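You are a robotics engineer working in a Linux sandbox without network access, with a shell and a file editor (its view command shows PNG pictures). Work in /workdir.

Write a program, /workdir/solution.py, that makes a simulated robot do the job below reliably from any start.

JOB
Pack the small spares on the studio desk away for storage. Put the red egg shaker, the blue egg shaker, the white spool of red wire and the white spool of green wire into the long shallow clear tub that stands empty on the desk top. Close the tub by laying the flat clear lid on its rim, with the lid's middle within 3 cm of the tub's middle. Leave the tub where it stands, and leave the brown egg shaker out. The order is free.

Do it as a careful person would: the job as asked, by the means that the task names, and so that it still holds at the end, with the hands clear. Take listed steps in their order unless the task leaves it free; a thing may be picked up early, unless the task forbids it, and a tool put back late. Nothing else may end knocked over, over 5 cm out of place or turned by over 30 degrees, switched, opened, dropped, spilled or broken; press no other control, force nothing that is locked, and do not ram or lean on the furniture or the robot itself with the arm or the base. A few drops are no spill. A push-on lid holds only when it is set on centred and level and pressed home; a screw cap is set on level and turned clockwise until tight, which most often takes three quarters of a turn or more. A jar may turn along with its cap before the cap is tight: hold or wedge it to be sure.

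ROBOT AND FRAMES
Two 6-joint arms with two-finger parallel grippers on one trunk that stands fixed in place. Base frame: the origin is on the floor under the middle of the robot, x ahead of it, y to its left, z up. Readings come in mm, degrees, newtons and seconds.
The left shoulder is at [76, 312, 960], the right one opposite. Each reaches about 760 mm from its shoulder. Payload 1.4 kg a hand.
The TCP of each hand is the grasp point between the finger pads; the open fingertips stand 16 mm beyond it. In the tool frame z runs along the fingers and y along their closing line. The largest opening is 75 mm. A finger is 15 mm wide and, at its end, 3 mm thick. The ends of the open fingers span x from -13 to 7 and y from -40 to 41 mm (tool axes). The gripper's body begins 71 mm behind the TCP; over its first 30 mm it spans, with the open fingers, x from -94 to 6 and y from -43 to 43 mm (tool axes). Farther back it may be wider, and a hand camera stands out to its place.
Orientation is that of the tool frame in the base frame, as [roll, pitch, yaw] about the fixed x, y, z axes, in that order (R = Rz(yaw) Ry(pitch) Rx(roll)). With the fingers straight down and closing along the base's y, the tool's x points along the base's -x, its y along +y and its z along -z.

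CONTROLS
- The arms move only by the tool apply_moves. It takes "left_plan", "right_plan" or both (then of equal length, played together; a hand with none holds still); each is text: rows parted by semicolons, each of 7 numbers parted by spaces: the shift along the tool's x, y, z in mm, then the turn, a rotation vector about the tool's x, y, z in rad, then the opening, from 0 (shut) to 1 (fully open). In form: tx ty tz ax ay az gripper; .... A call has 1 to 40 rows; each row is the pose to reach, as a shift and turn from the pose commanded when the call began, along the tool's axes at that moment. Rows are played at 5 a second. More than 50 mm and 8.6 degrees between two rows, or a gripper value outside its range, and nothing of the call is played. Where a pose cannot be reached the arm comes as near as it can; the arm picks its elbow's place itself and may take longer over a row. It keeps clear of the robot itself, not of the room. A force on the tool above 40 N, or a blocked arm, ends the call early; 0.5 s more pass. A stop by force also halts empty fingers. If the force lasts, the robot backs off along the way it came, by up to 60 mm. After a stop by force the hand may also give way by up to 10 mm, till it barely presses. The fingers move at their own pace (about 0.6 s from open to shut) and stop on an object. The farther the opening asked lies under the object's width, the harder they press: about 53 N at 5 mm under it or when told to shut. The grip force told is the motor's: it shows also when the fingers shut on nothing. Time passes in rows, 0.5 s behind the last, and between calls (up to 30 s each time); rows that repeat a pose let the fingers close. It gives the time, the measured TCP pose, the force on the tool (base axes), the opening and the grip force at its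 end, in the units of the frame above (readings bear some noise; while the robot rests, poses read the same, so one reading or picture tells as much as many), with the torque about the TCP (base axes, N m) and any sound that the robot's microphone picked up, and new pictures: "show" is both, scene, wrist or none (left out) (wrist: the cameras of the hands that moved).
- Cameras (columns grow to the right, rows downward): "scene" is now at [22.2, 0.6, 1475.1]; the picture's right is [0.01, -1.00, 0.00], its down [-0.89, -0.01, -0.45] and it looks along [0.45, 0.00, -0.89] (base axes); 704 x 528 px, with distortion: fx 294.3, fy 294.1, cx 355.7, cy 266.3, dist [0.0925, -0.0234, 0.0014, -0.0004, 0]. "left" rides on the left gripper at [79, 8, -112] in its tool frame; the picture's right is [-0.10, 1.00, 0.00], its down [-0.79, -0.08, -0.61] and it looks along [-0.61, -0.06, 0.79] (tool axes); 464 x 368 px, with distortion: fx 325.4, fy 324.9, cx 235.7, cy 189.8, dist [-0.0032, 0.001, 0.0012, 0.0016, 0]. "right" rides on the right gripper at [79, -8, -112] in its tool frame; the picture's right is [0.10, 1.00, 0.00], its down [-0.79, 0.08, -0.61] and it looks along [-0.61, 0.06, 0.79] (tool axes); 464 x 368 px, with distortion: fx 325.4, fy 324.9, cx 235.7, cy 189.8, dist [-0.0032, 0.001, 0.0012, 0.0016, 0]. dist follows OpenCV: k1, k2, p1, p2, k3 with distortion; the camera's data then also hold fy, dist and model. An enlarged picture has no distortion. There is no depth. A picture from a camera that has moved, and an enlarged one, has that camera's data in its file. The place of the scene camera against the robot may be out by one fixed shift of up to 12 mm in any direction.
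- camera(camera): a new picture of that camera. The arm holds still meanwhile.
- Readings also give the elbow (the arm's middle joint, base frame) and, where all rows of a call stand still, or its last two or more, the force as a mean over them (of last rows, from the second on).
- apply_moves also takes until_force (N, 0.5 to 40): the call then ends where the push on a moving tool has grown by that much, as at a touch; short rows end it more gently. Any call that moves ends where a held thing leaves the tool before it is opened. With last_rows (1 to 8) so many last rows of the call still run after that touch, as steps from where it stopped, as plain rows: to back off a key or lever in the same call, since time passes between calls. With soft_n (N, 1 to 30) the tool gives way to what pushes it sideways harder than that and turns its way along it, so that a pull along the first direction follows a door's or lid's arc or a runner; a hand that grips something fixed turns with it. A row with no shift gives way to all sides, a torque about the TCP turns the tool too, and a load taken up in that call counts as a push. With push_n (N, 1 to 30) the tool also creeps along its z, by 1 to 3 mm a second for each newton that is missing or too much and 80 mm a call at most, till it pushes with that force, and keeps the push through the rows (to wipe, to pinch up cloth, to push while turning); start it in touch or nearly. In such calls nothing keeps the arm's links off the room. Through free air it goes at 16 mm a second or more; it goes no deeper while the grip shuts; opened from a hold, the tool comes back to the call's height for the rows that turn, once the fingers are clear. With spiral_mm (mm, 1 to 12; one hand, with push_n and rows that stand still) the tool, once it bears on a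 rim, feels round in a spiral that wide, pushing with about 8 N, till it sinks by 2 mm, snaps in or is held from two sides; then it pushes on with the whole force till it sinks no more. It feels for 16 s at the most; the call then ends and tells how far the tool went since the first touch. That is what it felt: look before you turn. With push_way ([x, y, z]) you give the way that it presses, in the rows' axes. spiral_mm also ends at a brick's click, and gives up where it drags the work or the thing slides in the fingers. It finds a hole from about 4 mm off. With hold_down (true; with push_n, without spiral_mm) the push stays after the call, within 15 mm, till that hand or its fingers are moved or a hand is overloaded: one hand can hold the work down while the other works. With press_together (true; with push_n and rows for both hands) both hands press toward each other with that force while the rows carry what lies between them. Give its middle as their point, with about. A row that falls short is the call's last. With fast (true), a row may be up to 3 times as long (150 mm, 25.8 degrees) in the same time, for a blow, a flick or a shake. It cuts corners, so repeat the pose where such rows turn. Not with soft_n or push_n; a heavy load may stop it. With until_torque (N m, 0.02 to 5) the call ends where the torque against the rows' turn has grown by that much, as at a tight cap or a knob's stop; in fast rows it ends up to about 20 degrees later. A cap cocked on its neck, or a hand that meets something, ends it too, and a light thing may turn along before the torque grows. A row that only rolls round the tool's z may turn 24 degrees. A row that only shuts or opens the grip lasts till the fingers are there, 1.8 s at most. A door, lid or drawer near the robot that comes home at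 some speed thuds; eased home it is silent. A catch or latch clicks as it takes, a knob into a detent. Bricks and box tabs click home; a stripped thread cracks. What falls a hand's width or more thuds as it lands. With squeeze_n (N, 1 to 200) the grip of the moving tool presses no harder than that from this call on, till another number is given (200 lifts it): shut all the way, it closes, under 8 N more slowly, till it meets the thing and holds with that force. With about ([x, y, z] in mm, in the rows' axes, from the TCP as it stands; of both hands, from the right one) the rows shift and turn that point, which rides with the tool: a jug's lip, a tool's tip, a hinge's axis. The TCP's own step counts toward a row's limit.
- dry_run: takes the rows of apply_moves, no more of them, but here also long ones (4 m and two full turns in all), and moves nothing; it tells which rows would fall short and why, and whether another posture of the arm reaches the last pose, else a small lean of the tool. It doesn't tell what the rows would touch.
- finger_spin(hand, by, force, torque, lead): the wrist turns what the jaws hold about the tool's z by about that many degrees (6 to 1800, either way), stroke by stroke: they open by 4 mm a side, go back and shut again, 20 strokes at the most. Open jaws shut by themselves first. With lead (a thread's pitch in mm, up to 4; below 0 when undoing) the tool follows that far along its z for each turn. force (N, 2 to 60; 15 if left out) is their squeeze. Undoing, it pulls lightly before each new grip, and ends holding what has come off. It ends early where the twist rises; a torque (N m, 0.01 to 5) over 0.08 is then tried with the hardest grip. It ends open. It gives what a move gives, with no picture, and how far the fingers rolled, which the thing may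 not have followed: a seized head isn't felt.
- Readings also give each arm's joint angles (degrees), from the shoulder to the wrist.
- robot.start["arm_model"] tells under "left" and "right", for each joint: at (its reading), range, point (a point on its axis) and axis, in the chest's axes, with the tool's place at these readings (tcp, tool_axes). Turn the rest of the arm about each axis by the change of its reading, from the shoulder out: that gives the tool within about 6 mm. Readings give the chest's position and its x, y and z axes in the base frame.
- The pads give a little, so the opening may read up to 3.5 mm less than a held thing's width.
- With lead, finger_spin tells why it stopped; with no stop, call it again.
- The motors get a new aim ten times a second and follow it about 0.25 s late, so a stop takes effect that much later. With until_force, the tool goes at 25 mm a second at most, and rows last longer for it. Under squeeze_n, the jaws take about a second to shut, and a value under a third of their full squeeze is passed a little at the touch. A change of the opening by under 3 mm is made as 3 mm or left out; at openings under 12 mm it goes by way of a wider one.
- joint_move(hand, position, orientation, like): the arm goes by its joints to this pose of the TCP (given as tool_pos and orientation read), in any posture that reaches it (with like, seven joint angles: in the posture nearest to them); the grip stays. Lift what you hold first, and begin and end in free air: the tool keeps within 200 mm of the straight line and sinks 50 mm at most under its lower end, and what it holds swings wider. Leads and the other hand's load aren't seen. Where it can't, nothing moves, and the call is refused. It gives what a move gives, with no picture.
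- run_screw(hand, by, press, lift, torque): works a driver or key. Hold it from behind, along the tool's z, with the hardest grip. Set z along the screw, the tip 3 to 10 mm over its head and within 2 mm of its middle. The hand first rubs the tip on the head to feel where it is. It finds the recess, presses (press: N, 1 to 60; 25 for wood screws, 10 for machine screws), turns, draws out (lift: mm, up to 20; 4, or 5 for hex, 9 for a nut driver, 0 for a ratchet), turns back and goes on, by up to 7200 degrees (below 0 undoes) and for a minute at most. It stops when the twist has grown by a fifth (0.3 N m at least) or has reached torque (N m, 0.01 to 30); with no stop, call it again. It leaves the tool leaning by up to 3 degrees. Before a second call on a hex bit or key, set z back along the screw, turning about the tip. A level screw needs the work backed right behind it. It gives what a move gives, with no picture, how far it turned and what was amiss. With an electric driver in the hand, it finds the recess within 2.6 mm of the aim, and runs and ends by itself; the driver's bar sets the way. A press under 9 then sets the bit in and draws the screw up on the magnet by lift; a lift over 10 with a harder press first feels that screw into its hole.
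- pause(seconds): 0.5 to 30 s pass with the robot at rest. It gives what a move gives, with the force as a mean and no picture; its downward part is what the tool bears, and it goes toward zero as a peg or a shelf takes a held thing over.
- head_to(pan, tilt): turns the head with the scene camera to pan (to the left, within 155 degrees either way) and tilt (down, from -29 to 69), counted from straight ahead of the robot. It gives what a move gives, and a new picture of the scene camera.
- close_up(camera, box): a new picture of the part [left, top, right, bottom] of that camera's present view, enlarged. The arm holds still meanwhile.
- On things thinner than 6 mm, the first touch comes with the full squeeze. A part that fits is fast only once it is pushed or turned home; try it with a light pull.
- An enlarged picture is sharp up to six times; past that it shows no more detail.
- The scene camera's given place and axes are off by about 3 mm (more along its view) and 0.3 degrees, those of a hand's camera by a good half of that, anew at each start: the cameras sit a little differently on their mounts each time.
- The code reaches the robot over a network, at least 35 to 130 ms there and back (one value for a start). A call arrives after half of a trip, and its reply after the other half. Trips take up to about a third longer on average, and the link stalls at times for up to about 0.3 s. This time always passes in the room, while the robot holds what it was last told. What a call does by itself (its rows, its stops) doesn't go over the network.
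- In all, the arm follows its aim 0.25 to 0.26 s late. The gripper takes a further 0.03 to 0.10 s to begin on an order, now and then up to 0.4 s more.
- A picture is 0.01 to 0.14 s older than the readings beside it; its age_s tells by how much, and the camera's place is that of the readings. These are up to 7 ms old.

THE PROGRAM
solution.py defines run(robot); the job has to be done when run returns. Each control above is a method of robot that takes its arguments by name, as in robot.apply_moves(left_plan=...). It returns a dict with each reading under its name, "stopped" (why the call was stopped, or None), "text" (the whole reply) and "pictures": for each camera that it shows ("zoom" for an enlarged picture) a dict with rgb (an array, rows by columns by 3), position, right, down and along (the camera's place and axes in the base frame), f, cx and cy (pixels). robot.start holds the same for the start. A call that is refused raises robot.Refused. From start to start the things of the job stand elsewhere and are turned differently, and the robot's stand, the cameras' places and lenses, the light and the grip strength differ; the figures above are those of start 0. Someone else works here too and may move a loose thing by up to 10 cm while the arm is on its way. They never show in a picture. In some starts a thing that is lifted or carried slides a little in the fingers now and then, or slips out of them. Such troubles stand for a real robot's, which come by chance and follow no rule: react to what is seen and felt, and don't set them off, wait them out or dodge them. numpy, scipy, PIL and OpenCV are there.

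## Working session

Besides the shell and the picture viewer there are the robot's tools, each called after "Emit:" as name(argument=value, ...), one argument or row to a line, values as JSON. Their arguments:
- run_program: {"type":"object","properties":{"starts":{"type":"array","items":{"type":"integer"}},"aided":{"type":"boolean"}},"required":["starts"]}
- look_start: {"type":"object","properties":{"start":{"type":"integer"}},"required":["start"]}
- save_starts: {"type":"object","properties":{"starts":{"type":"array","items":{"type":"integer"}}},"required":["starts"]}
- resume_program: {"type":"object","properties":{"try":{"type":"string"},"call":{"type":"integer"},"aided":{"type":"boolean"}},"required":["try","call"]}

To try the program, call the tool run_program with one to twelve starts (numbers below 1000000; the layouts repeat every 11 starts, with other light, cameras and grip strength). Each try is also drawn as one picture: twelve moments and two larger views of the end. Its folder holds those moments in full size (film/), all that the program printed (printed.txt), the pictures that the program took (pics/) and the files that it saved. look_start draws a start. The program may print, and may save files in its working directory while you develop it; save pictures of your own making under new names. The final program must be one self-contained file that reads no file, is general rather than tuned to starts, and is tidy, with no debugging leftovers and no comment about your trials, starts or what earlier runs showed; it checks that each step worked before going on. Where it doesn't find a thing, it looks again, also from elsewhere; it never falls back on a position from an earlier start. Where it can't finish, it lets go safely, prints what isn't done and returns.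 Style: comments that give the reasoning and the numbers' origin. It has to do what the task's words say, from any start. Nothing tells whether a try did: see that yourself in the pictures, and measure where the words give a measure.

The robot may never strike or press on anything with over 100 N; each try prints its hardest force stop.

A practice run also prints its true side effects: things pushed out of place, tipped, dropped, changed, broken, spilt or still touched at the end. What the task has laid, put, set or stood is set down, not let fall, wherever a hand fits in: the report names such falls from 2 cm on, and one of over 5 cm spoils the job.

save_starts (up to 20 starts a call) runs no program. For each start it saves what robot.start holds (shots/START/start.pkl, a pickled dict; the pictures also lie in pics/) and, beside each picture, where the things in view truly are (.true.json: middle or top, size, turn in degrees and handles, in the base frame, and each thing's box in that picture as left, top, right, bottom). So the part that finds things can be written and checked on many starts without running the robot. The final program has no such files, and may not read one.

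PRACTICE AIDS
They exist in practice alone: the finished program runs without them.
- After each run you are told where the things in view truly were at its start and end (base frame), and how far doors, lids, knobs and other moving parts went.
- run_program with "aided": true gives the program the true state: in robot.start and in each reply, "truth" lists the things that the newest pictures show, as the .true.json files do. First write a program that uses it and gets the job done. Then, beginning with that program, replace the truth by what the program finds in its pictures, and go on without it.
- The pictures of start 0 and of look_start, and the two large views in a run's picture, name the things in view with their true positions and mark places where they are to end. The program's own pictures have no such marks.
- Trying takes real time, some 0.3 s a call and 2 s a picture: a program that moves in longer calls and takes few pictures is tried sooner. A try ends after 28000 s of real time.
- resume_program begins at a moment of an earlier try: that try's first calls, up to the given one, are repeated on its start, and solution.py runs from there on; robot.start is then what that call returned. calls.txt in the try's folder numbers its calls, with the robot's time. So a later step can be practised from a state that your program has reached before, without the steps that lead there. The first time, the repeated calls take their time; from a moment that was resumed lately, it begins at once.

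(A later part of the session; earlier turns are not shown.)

Emit:
run_program(
  starts=[55,56,57,58,59,60,61,62,63,64,65,66],
  aided=true,
)

```text
start 55: the program ran to its end; ended at 360 s after 195 calls; force stops 0; side effects: none; picture: runs/017_start55/film.png
truly, at the start (base frame, mm): wire spool middle [456.0, 379.0, 835.0], turned 134.0 degrees; clear tub top [530.0, 50.0, 823.0], turned 0.0 degrees; egg shaker middle [559.0, 335.0, 848.0], turned 56.0 degrees; egg shaker middle [488.0, -178.0, 848.0], turned -135.0 degrees; wire spool middle [596.0, -216.0, 835.0], turned 10.0 degrees; tub lid middle [510.0, -370.0, 873.0], turned -90.0 degrees; clear tub middle [530.0, 50.0, 857.0], turned 0.0 degrees; fuse box middle [510.0, -370.0, 845.0], turned -90.0 degrees; white note key middle [479.0, 537.0, 610.0], slid to -0.0 (shut 0.0, open 9.0); white note key middle [479.0, 561.0, 610.0], slid to -0.0 (shut 0.0, open 9.0); white note key middle [487.0, 512.0, 610.0], slid to -0.0 (shut 0.0, open 9.0); step thirteen pad button middle [338.0, -420.0, 587.0], slid to -0.0 (shut 0.0, open 3.0); white note key middle [487.0, 492.0, 610.0], slid to -0.0 (shut 0.0, open 9.0); white note key middle [479.0, 467.0, 610.0], slid to -0.0 (shut 0.0, open 9.0); white note key middle [487.0, 586.0, 610.0], slid to -0.0 (shut 0.0, open 9.0); white note key middle [479.0, -262.0, 610.0], slid to -0.0 (shut 0.0, open 9.0)
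truly, at the end (base frame, mm): wire spool middle [509.0, 80.0, 839.0], turned 100.0 degrees; clear tub top [530.0, 50.0, 823.0], turned 0.0 degrees; egg shaker middle [530.0, 154.0, 852.0], turned -25.0 degrees; egg shaker middle [491.0, -42.0, 852.0], turned -50.0 degrees; wire spool middle [540.0, -14.0, 839.0], turned 47.0 degrees; tub lid middle [529.0, 49.0, 898.0], turned 0.0 degrees; clear tub middle [530.0, 50.0, 857.0], turned 0.0 degrees; guitar pick middle [380.0, -639.0, 821.0], turned -90.0 degrees; copper tumbler middle [440.0, -675.0, 888.0], turned -90.0 degrees; fuse box middle [510.0, -370.0, 845.0], turned -90.0 degrees
truly, parts that move: white note key slides from 0 (shut) to 9 (open) mm: -0 at the start, -0 to -0 on the way, -0 at the end; step thirteen pad button slides from 0 (shut) to 3 (open) mm: -0 at the start, -0 to -0 on the way, -0 at the end; step nine pad button slides from 0 (shut) to 3 (open) mm: -0 at the start, -0 to -0 on the way, -0 at the end; step fourteen pad button slides from 0 (shut) to 3 (open) mm: -0 at the start, -0 to -0 on the way, -0 at the end; step five pad button slides from 0 (shut) to 3 (open) mm: -0 at the start, -0 to -0 on the way, -0 at the end; filter box mid knob turns from 0 (shut) to 270 (open) degrees: 135 at the start, 135 to 135 on the way, 135 at the end; filter box high knob turns from 0 (shut) to 270 (open) degrees: 135 at the start, 135 to 135 on the way, 135 at the end; filter box low knob turns from 0 (shut) to 270 (open) degrees: 135 at the start, 135 to 135 on the way, 135 at the end
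Trying again: the red spool is not where it was seen.
The lid lies 2 mm from the tub's middle, turned by 0.1 degrees.

start 56: the program ran to its end; ended at 408 s after 217 calls; force stops 0; side effects: none; picture: runs/017_start56/film.png
truly, at the start (base frame, mm): wire spool middle [531.0, 291.0, 835.0], turned 102.0 degrees; clear tub top [577.0, 28.0, 823.0], turned 2.0 degrees; egg shaker middle [546.0, 377.0, 848.0], turned -26.0 degrees; egg shaker middle [544.0, -238.0, 848.0], turned -175.0 degrees; wire spool middle [620.0, -205.0, 835.0], turned 29.0 degrees; tub lid middle [560.0, -370.0, 873.0], turned -90.0 degrees; clear tub middle [577.0, 28.0, 857.0], turned 2.0 degrees; fuse box middle [560.0, -370.0, 845.0], turned -90.0 degrees; step thirteen pad button middle [388.0, -420.0, 587.0], slid to -0.0 (shut 0.0, open 3.0); white note key middle [529.0, 537.0, 610.0], slid to -0.0 (shut 0.0, open 9.0); white note key middle [529.0, 561.0, 610.0], slid to -0.0 (shut 0.0, open 9.0); white note key middle [529.0, 467.0, 610.0], slid to -0.0 (shut 0.0, open 9.0); white note key middle [537.0, 512.0, 610.0], slid to -0.0 (shut 0.0, open 9.0); white note key middle [537.0, 492.0, 610.0], slid to -0.0 (shut 0.0, open 9.0); step nine pad button middle [432.0, -420.0, 587.0], slid to -0.0 (shut 0.0, open 3.0); white note key middle [537.0, 586.0, 610.0], slid to -0.0 (shut 0.0, open 9.0)
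truly, at the end (base frame, mm): wire spool middle [575.0, 49.0, 839.0], turned 171.0 degrees; clear tub top [577.0, 28.0, 823.0], turned 2.0 degrees; egg shaker middle [571.0, 117.0, 852.0], turned -114.0 degrees; egg shaker middle [545.0, -43.0, 852.0], turned 96.0 degrees; wire spool middle [601.0, -56.0, 839.0], turned 3.0 degrees; tub lid middle [576.0, 28.0, 898.0], turned 2.0 degrees; clear tub middle [577.0, 28.0, 857.0], turned 2.0 degrees; guitar pick middle [430.0, -639.0, 821.0], turned -90.0 degrees; copper tumbler middle [490.0, -675.0, 888.0], turned -90.0 degrees
truly, parts that move: step thirteen pad button slides from 0 (shut) to 3 (open) mm: -0 at the start, -0 to -0 on the way, -0 at the end; white note key slides from 0 (shut) to 9 (open) mm: -0 at the start, -0 to -0 on the way, -0 at the end; step nine pad button slides from 0 (shut) to 3 (open) mm: -0 at the start, -0 to -0 on the way, -0 at the end; step fourteen pad button slides from 0 (shut) to 3 (open) mm: -0 at the start, -0 to -0 on the way, -0 at the end; step five pad button slides from 0 (shut) to 3 (open) mm: -0 at the start, -0 to -0 on the way, -0 at the end; step ten pad button slides from 0 (shut) to 3 (open) mm: -0 at the start, -0 to -0 on the way, -0 at the end; filter box high knob turns from 0 (shut) to 270 (open) degrees: 135 at the start, 135 to 135 on the way, 135 at the end; filter box mid knob turns from 0 (shut) to 270 (open) degrees: 135 at the start, 135 to 135 on the way, 135 at the end
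The lid lies 1 mm from the tub's middle, turned by -0.1 degrees.

start 57: the program ran to its end; ended at 335 s after 179 calls; force stops 0; side effects: none; picture: runs/017_start57/film.png
truly, at the start (base frame, mm): wire spool middle [524.0, 351.0, 835.0], turned -123.0 degrees; clear tub top [530.0, 50.0, 823.0], turned 0.0 degrees; egg shaker middle [541.0, 445.0, 848.0], turned -176.0 degrees; egg shaker middle [461.0, -218.0, 848.0], turned -163.0 degrees; wire spool middle [555.0, -187.0, 835.0], turned 93.0 degrees; tub lid middle [510.0, -370.0, 873.0], turned -90.0 degrees; clear tub middle [530.0, 50.0, 857.0], turned 0.0 degrees; fuse box middle [510.0, -370.0, 845.0], turned -90.0 degrees; white note key middle [479.0, 537.0, 610.0], slid to -0.0 (shut 0.0, open 9.0); white note key middle [479.0, 561.0, 610.0], slid to -0.0 (shut 0.0, open 9.0); white note key middle [487.0, 512.0, 610.0], slid to -0.0 (shut 0.0, open 9.0); step thirteen pad button middle [338.0, -420.0, 587.0], slid to -0.0 (shut 0.0, open 3.0); white note key middle [487.0, 492.0, 610.0], slid to -0.0 (shut 0.0, open 9.0); white note key middle [479.0, 467.0, 610.0], slid to -0.0 (shut 0.0, open 9.0); white note key middle [487.0, 586.0, 610.0], slid to -0.0 (shut 0.0, open 9.0); white note key middle [479.0, -262.0, 610.0], slid to -0.0 (shut 0.0, open 9.0)
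truly, at the end (base frame, mm): wire spool middle [526.0, 83.0, 839.0], turned -135.0 degrees; clear tub top [530.0, 50.0, 823.0], turned 0.0 degrees; egg shaker middle [529.0, 159.0, 852.0], turned 91.0 degrees; egg shaker middle [527.0, 11.0, 852.0], turned 108.0 degrees; wire spool middle [533.0, -53.0, 839.0], turned 97.0 degrees; tub lid middle [528.0, 50.0, 898.0], turned 0.0 degrees; clear tub middle [530.0, 50.0, 857.0], turned 0.0 degrees; guitar pick middle [380.0, -639.0, 821.0], turned -90.0 degrees; copper tumbler middle [440.0, -675.0, 888.0], turned -90.0 degrees; fuse box middle [510.0, -370.0, 845.0], turned -90.0 degrees
truly, parts that move: white note key slides from 0 (shut) to 9 (open) mm: -0 at the start, -0 to -0 on the way, -0 at the end; step thirteen pad button slides from 0 (shut) to 3 (open) mm: -0 at the start, -0 to -0 on the way, -0 at the end; step nine pad button slides from 0 (shut) to 3 (open) mm: -0 at the start, -0 to -0 on the way, -0 at the end; step five pad button slides from 0 (shut) to 3 (open) mm: -0 at the start, -0 to -0 on the way, -0 at the end; step fourteen pad button slides from 0 (shut) to 3 (open) mm: -0 at the start, -0 to -0 on the way, -0 at the end; black note key slides from 0 (shut) to 9 (open) mm: -0 at the start, -0 to -0 on the way, -0 at the end; filter box high knob turns from 0 (shut) to 270 (open) degrees: 135 at the start, 135 to 135 on the way, 135 at the end; filter box mid knob turns from 0 (shut) to 270 (open) degrees: 135 at the start, 135 to 135 on the way, 135 at the end
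The lid lies 2 mm from the tub's middle, turned by -0.3 degrees.

start 58: the program ran to its end; ended at 416 s after 212 calls; force stops 0; side effects: none; picture: runs/017_start58/film.png
truly, at the start (base frame, mm): wire spool middle [532.0, 232.0, 835.0], turned -67.0 degrees; clear tub top [594.0, -9.0, 823.0], turned -2.0 degrees; egg shaker middle [628.0, 337.0, 848.0], turned 90.0 degrees; egg shaker middle [546.0, -242.0, 848.0], turned -151.0 degrees; wire spool middle [657.0, -262.0, 835.0], turned -3.0 degrees; tub lid middle [560.0, -420.0, 873.0], turned -90.0 degrees; clear tub middle [594.0, -9.0, 857.0], turned -2.0 degrees; fuse box middle [560.0, -420.0, 845.0], turned -90.0 degrees; white note key middle [529.0, 323.0, 610.0], slid to -0.0 (shut 0.0, open 9.0); white note key middle [537.0, 298.0, 610.0], slid to -0.0 (shut 0.0, open 9.0); controller d key middle [529.0, 252.0, 610.0], slid to -0.0 (shut 0.0, open 9.0); white note key middle [529.0, 346.0, 610.0], slid to -0.0 (shut 0.0, open 9.0); controller c key middle [537.0, 278.0, 610.0], slid to -0.0 (shut 0.0, open 9.0); controller e key middle [537.0, 227.0, 610.0], slid to -0.0 (shut 0.0, open 9.0); white note key middle [537.0, 372.0, 610.0], slid to -0.0 (shut 0.0, open 9.0); black note key middle [571.0, 311.0, 617.0], slid to -0.0 (shut 0.0, open 9.0)
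truly, at the end (base frame, mm): wire spool middle [596.0, 3.0, 839.0], turned -4.0 degrees; clear tub top [594.0, -9.0, 823.0], turned -2.0 degrees; egg shaker middle [580.0, 82.0, 852.0], turned 78.0 degrees; egg shaker middle [554.0, -103.0, 852.0], turned -75.0 degrees; wire spool middle [609.0, -86.0, 839.0], turned 6.0 degrees; tub lid middle [594.0, -10.0, 898.0], turned -2.0 degrees; clear tub middle [594.0, -9.0, 857.0], turned -2.0 degrees; guitar pick middle [430.0, -689.0, 821.0], turned -90.0 degrees; copper tumbler middle [490.0, -725.0, 888.0], turned -90.0 degrees
truly, parts that move: white note key slides from 0 (shut) to 9 (open) mm: -0 at the start, -0 to -0 on the way, -0 at the end; controller d key slides from 0 (shut) to 9 (open) mm: -0 at the start, -0 to -0 on the way, -0 at the end; controller c key slides from 0 (shut) to 9 (open) mm: -0 at the start, -0 to -0 on the way, -0 at the end; controller e key slides from 0 (shut) to 9 (open) mm: -0 at the start, -0 to -0 on the way, -0 at the end; black note key slides from 0 (shut) to 9 (open) mm: -0 at the start, -0 to -0 on the way, -0 at the end; step thirteen pad button slides from 0 (shut) to 3 (open) mm: -0 at the start, -0 to -0 on the way, -0 at the end; step nine pad button slides from 0 (shut) to 3 (open) mm: -0 at the start, -0 to -0 on the way, -0 at the end; filter box high knob turns from 0 (shut) to 270 (open) degrees: 135 at the start, 135 to 135 on the way, 135 at the end
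Trying again: the right arm was stopped in row 12 (right hand): the held thing left the tool; the commanded pose is now the measured one.
The lid lies 1 mm from the tub's middle, turned by 0.0 degrees.

start 59: the program ran to its end; ended at 474 s after 245 calls; force stops 0; side effects: none; picture: runs/017_start59/film.png
truly, at the start (base frame, mm): wire spool middle [552.0, 271.0, 835.0], turned -32.0 degrees; clear tub top [580.0, 50.0, 823.0], turned 0.0 degrees; egg shaker middle [555.0, -220.0, 848.0], turned 34.0 degrees; wire spool middle [645.0, -214.0, 835.0], turned 64.0 degrees; tub lid middle [560.0, -370.0, 873.0], turned -90.0 degrees; clear tub middle [580.0, 50.0, 857.0], turned 0.0 degrees; fuse box middle [560.0, -370.0, 845.0], turned -90.0 degrees; controller d key middle [529.0, 302.0, 610.0], slid to -0.0 (shut 0.0, open 9.0); controller e key middle [537.0, 277.0, 610.0], slid to -0.0 (shut 0.0, open 9.0); controller c key middle [537.0, 328.0, 610.0], slid to -0.0 (shut 0.0, open 9.0); controller f key middle [537.0, 257.0, 610.0], slid to -0.0 (shut 0.0, open 9.0); controller g key middle [529.0, 232.0, 610.0], slid to -0.0 (shut 0.0, open 9.0); white note key middle [537.0, 348.0, 610.0], slid to -0.0 (shut 0.0, open 9.0); white note key middle [529.0, 373.0, 610.0], slid to -0.0 (shut 0.0, open 9.0); controller a key middle [529.0, 208.0, 610.0], slid to -0.0 (shut 0.0, open 9.0); black note key middle [571.0, 291.0, 617.0], slid to -0.0 (shut 0.0, open 9.0)
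truly, at the end (base frame, mm): wire spool middle [536.0, 140.0, 839.0], turned -133.0 degrees; clear tub top [580.0, 50.0, 823.0], turned 0.0 degrees; egg shaker middle [613.0, 155.0, 852.0], turned -118.0 degrees; egg shaker middle [603.0, 61.0, 852.0], turned 149.0 degrees; wire spool middle [567.0, -33.0, 839.0], turned -6.0 degrees; tub lid middle [581.0, 48.0, 898.0], turned 0.0 degrees; clear tub middle [580.0, 50.0, 857.0], turned 0.0 degrees; guitar pick middle [430.0, -639.0, 821.0], turned -90.0 degrees; copper tumbler middle [490.0, -675.0, 888.0], turned -90.0 degrees
truly, parts that move: controller d key slides from 0 (shut) to 9 (open) mm: -0 at the start, -0 to -0 on the way, -0 at the end; controller e key slides from 0 (shut) to 9 (open) mm: -0 at the start, -0 to -0 on the way, -0 at the end; controller c key slides from 0 (shut) to 9 (open) mm: -0 at the start, -0 to -0 on the way, -0 at the end; controller f key slides from 0 (shut) to 9 (open) mm: -0 at the start, -0 to -0 on the way, -0 at the end; controller g key slides from 0 (shut) to 9 (open) mm: -0 at the start, -0 to -0 on the way, -0 at the end; white note key slides from 0 (shut) to 9 (open) mm: -0 at the start, -0 to -0 on the way, -0 at the end; controller a key slides from 0 (shut) to 9 (open) mm: -0 at the start, -0 to -0 on the way, -0 at the end; black note key slides from 0 (shut) to 9 (open) mm: -0 at the start, -0 to -0 on the way, -0 at the end
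Trying again: the green spool is not where it was seen.
Trying again: the lid is not where it was seen.
Trying again: the lid is not where it was seen.
Trying again: the lid is not where it was seen.
The lid lies 3 mm from the tub's middle, turned by 0.3 degrees.

start 60: the program ran to its end; ended at 364 s after 198 calls; force stops 0; side effects: none; picture: runs/017_start60/film.png
truly, at the start (base frame, mm): wire spool middle [539.0, 328.0, 835.0], turned -129.0 degrees; clear tub top [542.0, 27.0, 823.0], turned 2.0 degrees; egg shaker middle [669.0, 342.0, 848.0], turned 110.0 degrees; egg shaker middle [490.0, -236.0, 848.0], turned -70.0 degrees; wire spool middle [602.0, -221.0, 835.0], turned 32.0 degrees; tub lid middle [560.0, -420.0, 873.0], turned -90.0 degrees; clear tub middle [542.0, 27.0, 857.0], turned 2.0 degrees; fuse box middle [560.0, -420.0, 845.0], turned -90.0 degrees; white note key middle [529.0, 511.0, 610.0], slid to -0.0 (shut 0.0, open 9.0); white note key middle [529.0, 487.0, 610.0], slid to -0.0 (shut 0.0, open 9.0); white note key middle [537.0, 536.0, 610.0], slid to -0.0 (shut 0.0, open 9.0); white note key middle [529.0, 581.0, 610.0], slid to -0.0 (shut 0.0, open 9.0); white note key middle [537.0, 556.0, 610.0], slid to -0.0 (shut 0.0, open 9.0); white note key middle [537.0, 462.0, 610.0], slid to -0.0 (shut 0.0, open 9.0); white note key middle [537.0, 607.0, 610.0], slid to -0.0 (shut 0.0, open 9.0); white note key middle [537.0, 442.0, 610.0], slid to -0.0 (shut 0.0, open 9.0)
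truly, at the end (base frame, mm): wire spool middle [518.0, 57.0, 839.0], turned -123.0 degrees; clear tub top [542.0, 27.0, 823.0], turned 2.0 degrees; egg shaker middle [557.0, 3.0, 852.0], turned 45.0 degrees; egg shaker middle [546.0, -73.0, 852.0], turned 6.0 degrees; wire spool middle [558.0, 116.0, 839.0], turned 85.0 degrees; tub lid middle [540.0, 28.0, 898.0], turned 2.0 degrees; clear tub middle [542.0, 27.0, 857.0], turned 2.0 degrees; guitar pick middle [430.0, -689.0, 821.0], turned -90.0 degrees; copper tumbler middle [490.0, -725.0, 888.0], turned -90.0 degrees
truly, parts that move: white note key slides from 0 (shut) to 9 (open) mm: -0 at the start, -0 to -0 on the way, -0 at the end; step thirteen pad button slides from 0 (shut) to 3 (open) mm: -0 at the start, -0 to -0 on the way, -0 at the end; step nine pad button slides from 0 (shut) to 3 (open) mm: -0 at the start, -0 to -0 on the way, -0 at the end; black note key slides from 0 (shut) to 9 (open) mm: -0 at the start, -0 to -0 on the way, -0 at the end; filter box mid knob turns from 0 (shut) to 270 (open) degrees: 135 at the start, 135 to 135 on the way, 135 at the end; filter box high knob turns from 0 (shut) to 270 (open) degrees: 135 at the start, 135 to 135 on the way, 135 at the end; filter box low knob turns from 0 (shut) to 270 (open) degrees: 135 at the start, 135 to 135 on the way, 135 at the end; controller c key slides from 0 (shut) to 9 (open) mm: -0 at the start, -0 to -0 on the way, -0 at the end
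The lid lies 2 mm from the tub's middle, turned by -0.3 degrees.

start 61: the program ran to its end; ended at 353 s after 190 calls; force stops 0; side effects: none; picture: runs/017_start61/film.png
truly, at the start (base frame, mm): wire spool middle [446.0, 316.0, 835.0], turned 173.0 degrees; clear tub top [530.0, 50.0, 823.0], turned 0.0 degrees; egg shaker middle [518.0, 287.0, 848.0], turned -176.0 degrees; egg shaker middle [438.0, -204.0, 848.0], turned -84.0 degrees; wire spool middle [596.0, -192.0, 835.0], turned -40.0 degrees; tub lid middle [510.0, -370.0, 873.0], turned -90.0 degrees; clear tub middle [530.0, 50.0, 857.0], turned 0.0 degrees; fuse box middle [510.0, -370.0, 845.0], turned -90.0 degrees; controller d key middle [479.0, 302.0, 610.0], slid to -0.0 (shut 0.0, open 9.0); controller e key middle [487.0, 277.0, 610.0], slid to -0.0 (shut 0.0, open 9.0); controller c key middle [487.0, 328.0, 610.0], slid to -0.0 (shut 0.0, open 9.0); controller f key middle [487.0, 257.0, 610.0], slid to -0.0 (shut 0.0, open 9.0); white note key middle [487.0, 348.0, 610.0], slid to -0.0 (shut 0.0, open 9.0); black note key middle [521.0, 291.0, 617.0], slid to -0.0 (shut 0.0, open 9.0); controller g key middle [479.0, 232.0, 610.0], slid to -0.0 (shut 0.0, open 9.0); black note key middle [521.0, 314.0, 617.0], slid to -0.0 (shut 0.0, open 9.0)
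truly, at the end (base frame, mm): wire spool middle [510.0, 30.0, 839.0], turned -171.0 degrees; clear tub top [530.0, 50.0, 823.0], turned 0.0 degrees; egg shaker middle [527.0, 163.0, 852.0], turned 23.0 degrees; egg shaker middle [547.0, 81.0, 852.0], turned 0.0 degrees; wire spool middle [530.0, -39.0, 839.0], turned 38.0 degrees; tub lid middle [528.0, 48.0, 898.0], turned 1.0 degrees; clear tub middle [530.0, 50.0, 857.0], turned 0.0 degrees; guitar pick middle [380.0, -639.0, 821.0], turned -90.0 degrees; copper tumbler middle [440.0, -675.0, 888.0], turned -90.0 degrees; fuse box middle [510.0, -370.0, 845.0], turned -90.0 degrees
truly, parts that move: controller d key slides from 0 (shut) to 9 (open) mm: -0 at the start, -0 to -0 on the way, -0 at the end; controller e key slides from 0 (shut) to 9 (open) mm: -0 at the start, -0 to -0 on the way, -0 at the end; controller c key slides from 0 (shut) to 9 (open) mm: -0 at the start, -0 to -0 on the way, -0 at the end; controller f key slides from 0 (shut) to 9 (open) mm: -0 at the start, -0 to -0 on the way, -0 at the end; white note key slides from 0 (shut) to 9 (open) mm: -0 at the start, -0 to -0 on the way, -0 at the end; black note key slides from 0 (shut) to 9 (open) mm: -0 at the start, -0 to -0 on the way, -0 at the end; controller g key slides from 0 (shut) to 9 (open) mm: -0 at the start, -0 to -0 on the way, -0 at the end; step thirteen pad button slides from 0 (shut) to 3 (open) mm: -0 at the start, -0 to -0 on the way, -0 at the end
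The lid lies 3 mm from the tub's middle, turned by 0.6 degrees.

start 62: the program ran to its end; ended at 467 s after 260 calls; force stops 0; side effects: none; picture: runs/017_start62/film.png
truly, at the start (base frame, mm): wire spool middle [475.0, 377.0, 835.0], turned -176.0 degrees; clear tub top [530.0, 0.0, 823.0], turned 0.0 degrees; egg shaker middle [596.0, 319.0, 848.0], turned 169.0 degrees; egg shaker middle [502.0, -253.0, 848.0], turned 105.0 degrees; wire spool middle [576.0, -277.0, 835.0], turned 104.0 degrees; tub lid middle [510.0, -420.0, 873.0], turned -90.0 degrees; clear tub middle [530.0, 0.0, 857.0], turned 0.0 degrees; fuse box middle [510.0, -420.0, 845.0], turned -90.0 degrees; white note key middle [479.0, 511.0, 610.0], slid to -0.0 (shut 0.0, open 9.0); white note key middle [479.0, 487.0, 610.0], slid to -0.0 (shut 0.0, open 9.0); white note key middle [487.0, 536.0, 610.0], slid to -0.0 (shut 0.0, open 9.0); white note key middle [487.0, 556.0, 610.0], slid to -0.0 (shut 0.0, open 9.0); white note key middle [479.0, 581.0, 610.0], slid to -0.0 (shut 0.0, open 9.0); white note key middle [487.0, 462.0, 610.0], slid to -0.0 (shut 0.0, open 9.0); white note key middle [487.0, 442.0, 610.0], slid to -0.0 (shut 0.0, open 9.0); black note key middle [521.0, 523.0, 617.0], slid to -0.0 (shut 0.0, open 9.0)
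truly, at the end (base frame, mm): wire spool middle [529.0, 36.0, 839.0], turned 178.0 degrees; clear tub top [530.0, 0.0, 823.0], turned 0.0 degrees; egg shaker middle [544.0, 113.0, 845.0], turned -156.0 degrees; egg shaker middle [527.0, -132.0, 852.0], turned -168.0 degrees; wire spool middle [523.0, -83.0, 839.0], turned 115.0 degrees; tub lid middle [529.0, 1.0, 898.0], turned 1.0 degrees; clear tub middle [530.0, 0.0, 857.0], turned 0.0 degrees; guitar pick middle [380.0, -689.0, 821.0], turned -90.0 degrees; copper tumbler middle [440.0, -725.0, 888.0], turned -90.0 degrees; fuse box middle [510.0, -420.0, 845.0], turned -90.0 degrees
truly, parts that move: white note key slides from 0 (shut) to 9 (open) mm: -0 at the start, -0 to -0 on the way, -0 at the end; black note key slides from 0 (shut) to 9 (open) mm: -0 at the start, -0 to -0 on the way, -0 at the end; step thirteen pad button slides from 0 (shut) to 3 (open) mm: -0 at the start, -0 to -0 on the way, -0 at the end; filter box low knob turns from 0 (shut) to 270 (open) degrees: 135 at the start, 135 to 135 on the way, 135 at the end; filter box mid knob turns from 0 (shut) to 270 (open) degrees: 135 at the start, 135 to 135 on the way, 135 at the end; filter box high knob turns from 0 (shut) to 270 (open) degrees: 135 at the start, 135 to 135 on the way, 135 at the end; transport save button slides from 0 (shut) to 3 (open) mm: -0 at the start, -0 to -0 on the way, -0 at the end; backup dock copy button slides from 0 (shut) to 3 (open) mm: -0 at the start, -0 to -0 on the way, -0 at the end
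Trying again: the left arm was stopped in row 7 (left hand): the held thing left the tool; the commanded pose is now the measured one.
Trying again: the left arm was stopped in row 6 (left hand): the held thing left the tool; the commanded pose is now the measured one.
The lid lies 1 mm from the tub's middle, turned by 0.9 degrees.

start 63: the program ran to its end; ended at 352 s after 186 calls; force stops 0; side effects: none; picture: runs/017_start63/film.png
truly, at the start (base frame, mm): wire spool middle [530.0, 355.0, 835.0], turned -177.0 degrees; clear tub top [536.0, 31.0, 823.0], turned -178.0 degrees; egg shaker middle [595.0, 303.0, 848.0], turned -93.0 degrees; egg shaker middle [504.0, -285.0, 848.0], turned -102.0 degrees; wire spool middle [584.0, -272.0, 835.0], turned -173.0 degrees; tub lid middle [510.0, -420.0, 873.0], turned -90.0 degrees; clear tub middle [536.0, 31.0, 857.0], turned -178.0 degrees; fuse box middle [510.0, -420.0, 845.0], turned -90.0 degrees; white note key middle [479.0, 511.0, 610.0], slid to -0.0 (shut 0.0, open 9.0); white note key middle [479.0, 487.0, 610.0], slid to -0.0 (shut 0.0, open 9.0); white note key middle [487.0, 536.0, 610.0], slid to -0.0 (shut 0.0, open 9.0); white note key middle [487.0, 462.0, 610.0], slid to -0.0 (shut 0.0, open 9.0); white note key middle [487.0, 556.0, 610.0], slid to -0.0 (shut 0.0, open 9.0); white note key middle [479.0, 581.0, 610.0], slid to -0.0 (shut 0.0, open 9.0); white note key middle [487.0, 442.0, 610.0], slid to -0.0 (shut 0.0, open 9.0); white note key middle [479.0, 417.0, 610.0], slid to -0.0 (shut 0.0, open 9.0)
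truly, at the end (base frame, mm): wire spool middle [522.0, 66.0, 839.0], turned -142.0 degrees; clear tub top [536.0, 31.0, 823.0], turned -178.0 degrees; egg shaker middle [542.0, -7.0, 852.0], turned -171.0 degrees; egg shaker middle [538.0, -79.0, 852.0], turned -108.0 degrees; wire spool middle [551.0, 137.0, 839.0], turned -62.0 degrees; tub lid middle [537.0, 31.0, 898.0], turned 2.0 degrees; clear tub middle [536.0, 31.0, 857.0], turned -178.0 degrees; guitar pick middle [380.0, -689.0, 821.0], turned -90.0 degrees; copper tumbler middle [440.0, -725.0, 888.0], turned -90.0 degrees; fuse box middle [510.0, -420.0, 845.0], turned -90.0 degrees
truly, parts that move: white note key slides from 0 (shut) to 9 (open) mm: -0 at the start, -0 to -0 on the way, -0 at the end; step thirteen pad button slides from 0 (shut) to 3 (open) mm: -0 at the start, -0 to -0 on the way, -0 at the end; black note key slides from 0 (shut) to 9 (open) mm: -0 at the start, -0 to -0 on the way, -0 at the end; filter box low knob turns from 0 (shut) to 270 (open) degrees: 135 at the start, 135 to 135 on the way, 135 at the end; filter box mid knob turns from 0 (shut) to 270 (open) degrees: 135 at the start, 135 to 135 on the way, 135 at the end; filter box high knob turns from 0 (shut) to 270 (open) degrees: 135 at the start, 135 to 135 on the way, 135 at the end; transport save button slides from 0 (shut) to 3 (open) mm: -0 at the start, -0 to -0 on the way, -0 at the end; transport mix fader slides from 0 (shut) to 80 (open) mm: 40 at the start, 40 to 40 on the way, 40 at the end
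The lid lies 1 mm from the tub's middle, turned by -0.1 degrees.

start 64: the program ran to its end; ended at 397 s after 207 calls; force stops 0; side effects: none; picture: runs/017_start64/film.png
truly, at the start (base frame, mm): wire spool middle [549.0, 352.0, 835.0], turned -161.0 degrees; clear tub top [590.0, 76.0, 823.0], turned 7.0 degrees; egg shaker middle [663.0, 308.0, 848.0], turned 40.0 degrees; egg shaker middle [526.0, -276.0, 848.0], turned -76.0 degrees; wire spool middle [616.0, -262.0, 835.0], turned 128.0 degrees; tub lid middle [560.0, -420.0, 873.0], turned -90.0 degrees; clear tub middle [590.0, 76.0, 857.0], turned 7.0 degrees; fuse box middle [560.0, -420.0, 845.0], turned -90.0 degrees; white note key middle [529.0, 511.0, 610.0], slid to -0.0 (shut 0.0, open 9.0); white note key middle [529.0, 487.0, 610.0], slid to -0.0 (shut 0.0, open 9.0); white note key middle [537.0, 536.0, 610.0], slid to -0.0 (shut 0.0, open 9.0); white note key middle [529.0, 581.0, 610.0], slid to -0.0 (shut 0.0, open 9.0); white note key middle [537.0, 556.0, 610.0], slid to -0.0 (shut 0.0, open 9.0); white note key middle [537.0, 462.0, 610.0], slid to -0.0 (shut 0.0, open 9.0); white note key middle [537.0, 442.0, 610.0], slid to -0.0 (shut 0.0, open 9.0); white note key middle [529.0, 417.0, 610.0], slid to -0.0 (shut 0.0, open 9.0)
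truly, at the end (base frame, mm): wire spool middle [533.0, 148.0, 839.0], turned -114.0 degrees; clear tub top [590.0, 76.0, 823.0], turned 7.0 degrees; egg shaker middle [622.0, 168.0, 845.0], turned 84.0 degrees; egg shaker middle [600.0, 63.0, 852.0], turned 56.0 degrees; wire spool middle [605.0, -34.0, 839.0], turned 172.0 degrees; tub lid middle [590.0, 74.0, 898.0], turned 7.0 degrees; clear tub middle [590.0, 76.0, 857.0], turned 7.0 degrees; guitar pick middle [430.0, -689.0, 821.0], turned -90.0 degrees; copper tumbler middle [490.0, -725.0, 888.0], turned -90.0 degrees
truly, parts that move: white note key slides from 0 (shut) to 9 (open) mm: -0 at the start, -0 to -0 on the way, -0 at the end; step thirteen pad button slides from 0 (shut) to 3 (open) mm: -0 at the start, -0 to -0 on the way, -0 at the end; step nine pad button slides from 0 (shut) to 3 (open) mm: -0 at the start, -0 to -0 on the way, -0 at the end; black note key slides from 0 (shut) to 9 (open) mm: -0 at the start, -0 to -0 on the way, -0 at the end; filter box high knob turns from 0 (shut) to 270 (open) degrees: 135 at the start, 135 to 135 on the way, 135 at the end; filter box mid knob turns from 0 (shut) to 270 (open) degrees: 135 at the start, 135 to 135 on the way, 135 at the end; filter box low knob turns from 0 (shut) to 270 (open) degrees: 135 at the start, 135 to 135 on the way, 135 at the end; transport save button slides from 0 (shut) to 3 (open) mm: -0 at the start, -0 to -0 on the way, -0 at the end
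Trying again: the red spool is not where it was seen.
The lid lies 2 mm from the tub's middle, turned by -0.4 degrees.

start 65: the program ran to its end; ended at 373 s after 186 calls; force stops 0; side effects: none; picture: runs/017_start65/film.png
truly, at the start (base frame, mm): wire spool middle [520.0, 275.0, 835.0], turned 150.0 degrees; clear tub top [505.0, 35.0, 823.0], turned 0.0 degrees; egg shaker middle [634.0, 293.0, 848.0], turned -5.0 degrees; egg shaker middle [462.0, -236.0, 848.0], turned -70.0 degrees; wire spool middle [550.0, -177.0, 835.0], turned 178.0 degrees; tub lid middle [510.0, -370.0, 873.0], turned -90.0 degrees; clear tub middle [505.0, 35.0, 857.0], turned 0.0 degrees; fuse box middle [510.0, -370.0, 845.0], turned -90.0 degrees; controller d key middle [479.0, 302.0, 610.0], slid to -0.0 (shut 0.0, open 9.0); controller c key middle [487.0, 328.0, 610.0], slid to -0.0 (shut 0.0, open 9.0); controller e key middle [487.0, 277.0, 610.0], slid to -0.0 (shut 0.0, open 9.0); white note key middle [487.0, 348.0, 610.0], slid to -0.0 (shut 0.0, open 9.0); controller f key middle [487.0, 257.0, 610.0], slid to -0.0 (shut 0.0, open 9.0); black note key middle [521.0, 314.0, 617.0], slid to -0.0 (shut 0.0, open 9.0); black note key middle [521.0, 291.0, 617.0], slid to -0.0 (shut 0.0, open 9.0); white note key middle [479.0, 373.0, 610.0], slid to -0.0 (shut 0.0, open 9.0)
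truly, at the end (base frame, mm): wire spool middle [500.0, 75.0, 839.0], turned 65.0 degrees; clear tub top [505.0, 35.0, 823.0], turned 0.0 degrees; egg shaker middle [508.0, 1.0, 852.0], turned -80.0 degrees; egg shaker middle [497.0, -79.0, 852.0], turned -73.0 degrees; wire spool middle [531.0, 150.0, 839.0], turned 156.0 degrees; tub lid middle [503.0, 35.0, 898.0], turned 0.0 degrees; clear tub middle [505.0, 35.0, 857.0], turned 0.0 degrees; guitar pick middle [380.0, -639.0, 821.0], turned -90.0 degrees; copper tumbler middle [440.0, -675.0, 888.0], turned -90.0 degrees; fuse box middle [510.0, -370.0, 845.0], turned -90.0 degrees
truly, parts that move: controller d key slides from 0 (shut) to 9 (open) mm: -0 at the start, -0 to -0 on the way, -0 at the end; controller c key slides from 0 (shut) to 9 (open) mm: -0 at the start, -0 to -0 on the way, -0 at the end; controller e key slides from 0 (shut) to 9 (open) mm: -0 at the start, -0 to -0 on the way, -0 at the end; white note key slides from 0 (shut) to 9 (open) mm: -0 at the start, -0 to -0 on the way, -0 at the end; controller f key slides from 0 (shut) to 9 (open) mm: -0 at the start, -0 to -0 on the way, -0 at the end; black note key slides from 0 (shut) to 9 (open) mm: -0 at the start, -0 to -0 on the way, -0 at the end; step thirteen pad button slides from 0 (shut) to 3 (open) mm: -0 at the start, -0 to -0 on the way, -0 at the end; step nine pad button slides from 0 (shut) to 3 (open) mm: -0 at the start, -0 to -0 on the way, -0 at the end
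The lid lies 1 mm from the tub's middle, turned by -0.2 degrees.

start 66: the program ran to its end; ended at 379 s after 210 calls; force stops 0; side effects: none; picture: runs/017_start66/film.png
truly, at the start (base frame, mm): wire spool middle [456.0, 379.0, 835.0], turned 134.0 degrees; clear tub top [530.0, 50.0, 823.0], turned 0.0 degrees; egg shaker middle [559.0, 335.0, 848.0], turned 56.0 degrees; egg shaker middle [488.0, -178.0, 848.0], turned -135.0 degrees; wire spool middle [596.0, -216.0, 835.0], turned 10.0 degrees; tub lid middle [510.0, -370.0, 873.0], turned -90.0 degrees; clear tub middle [530.0, 50.0, 857.0], turned 0.0 degrees; fuse box middle [510.0, -370.0, 845.0], turned -90.0 degrees; white note key middle [479.0, 537.0, 610.0], slid to -0.0 (shut 0.0, open 9.0); white note key middle [479.0, 561.0, 610.0], slid to -0.0 (shut 0.0, open 9.0); white note key middle [487.0, 512.0, 610.0], slid to -0.0 (shut 0.0, open 9.0); white note key middle [487.0, 492.0, 610.0], slid to -0.0 (shut 0.0, open 9.0); step thirteen pad button middle [338.0, -420.0, 587.0], slid to -0.0 (shut 0.0, open 3.0); white note key middle [479.0, 467.0, 610.0], slid to -0.0 (shut 0.0, open 9.0); white note key middle [487.0, 586.0, 610.0], slid to -0.0 (shut 0.0, open 9.0); white note key middle [479.0, -262.0, 610.0], slid to -0.0 (shut 0.0, open 9.0)
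truly, at the end (base frame, mm): wire spool middle [532.0, 162.0, 839.0], turned 65.0 degrees; clear tub top [530.0, 50.0, 823.0], turned 0.0 degrees; egg shaker middle [528.0, 100.0, 852.0], turned -16.0 degrees; egg shaker middle [547.0, 17.0, 852.0], turned 140.0 degrees; wire spool middle [533.0, -53.0, 839.0], turned 102.0 degrees; tub lid middle [530.0, 49.0, 898.0], turned 0.0 degrees; clear tub middle [530.0, 50.0, 857.0], turned 0.0 degrees; guitar pick middle [380.0, -639.0, 821.0], turned -90.0 degrees; copper tumbler middle [440.0, -675.0, 888.0], turned -90.0 degrees; fuse box middle [510.0, -370.0, 845.0], turned -90.0 degrees
truly, parts that move: white note key slides from 0 (shut) to 9 (open) mm: -0 at the start, -0 to -0 on the way, -0 at the end; step thirteen pad button slides from 0 (shut) to 3 (open) mm: -0 at the start, -0 to -0 on the way, -0 at the end; step nine pad button slides from 0 (shut) to 3 (open) mm: -0 at the start, -0 to -0 on the way, -0 at the end; step five pad button slides from 0 (shut) to 3 (open) mm: -0 at the start, -0 to -0 on the way, -0 at the end; step fourteen pad button slides from 0 (shut) to 3 (open) mm: -0 at the start, -0 to -0 on the way, -0 at the end; filter box mid knob turns from 0 (shut) to 270 (open) degrees: 135 at the start, 135 to 135 on the way, 135 at the end; filter box high knob turns from 0 (shut) to 270 (open) degrees: 135 at the start, 135 to 135 on the way, 135 at the end; filter box low knob turns from 0 (shut) to 270 (open) degrees: 135 at the start, 135 to 135 on the way, 135 at the end
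Trying again: the right arm was stopped in row 8 (right hand): the held thing left the tool; the commanded pose is now the measured one.
The lid lies 2 mm from the tub's middle, turned by 0.4 degrees.
```

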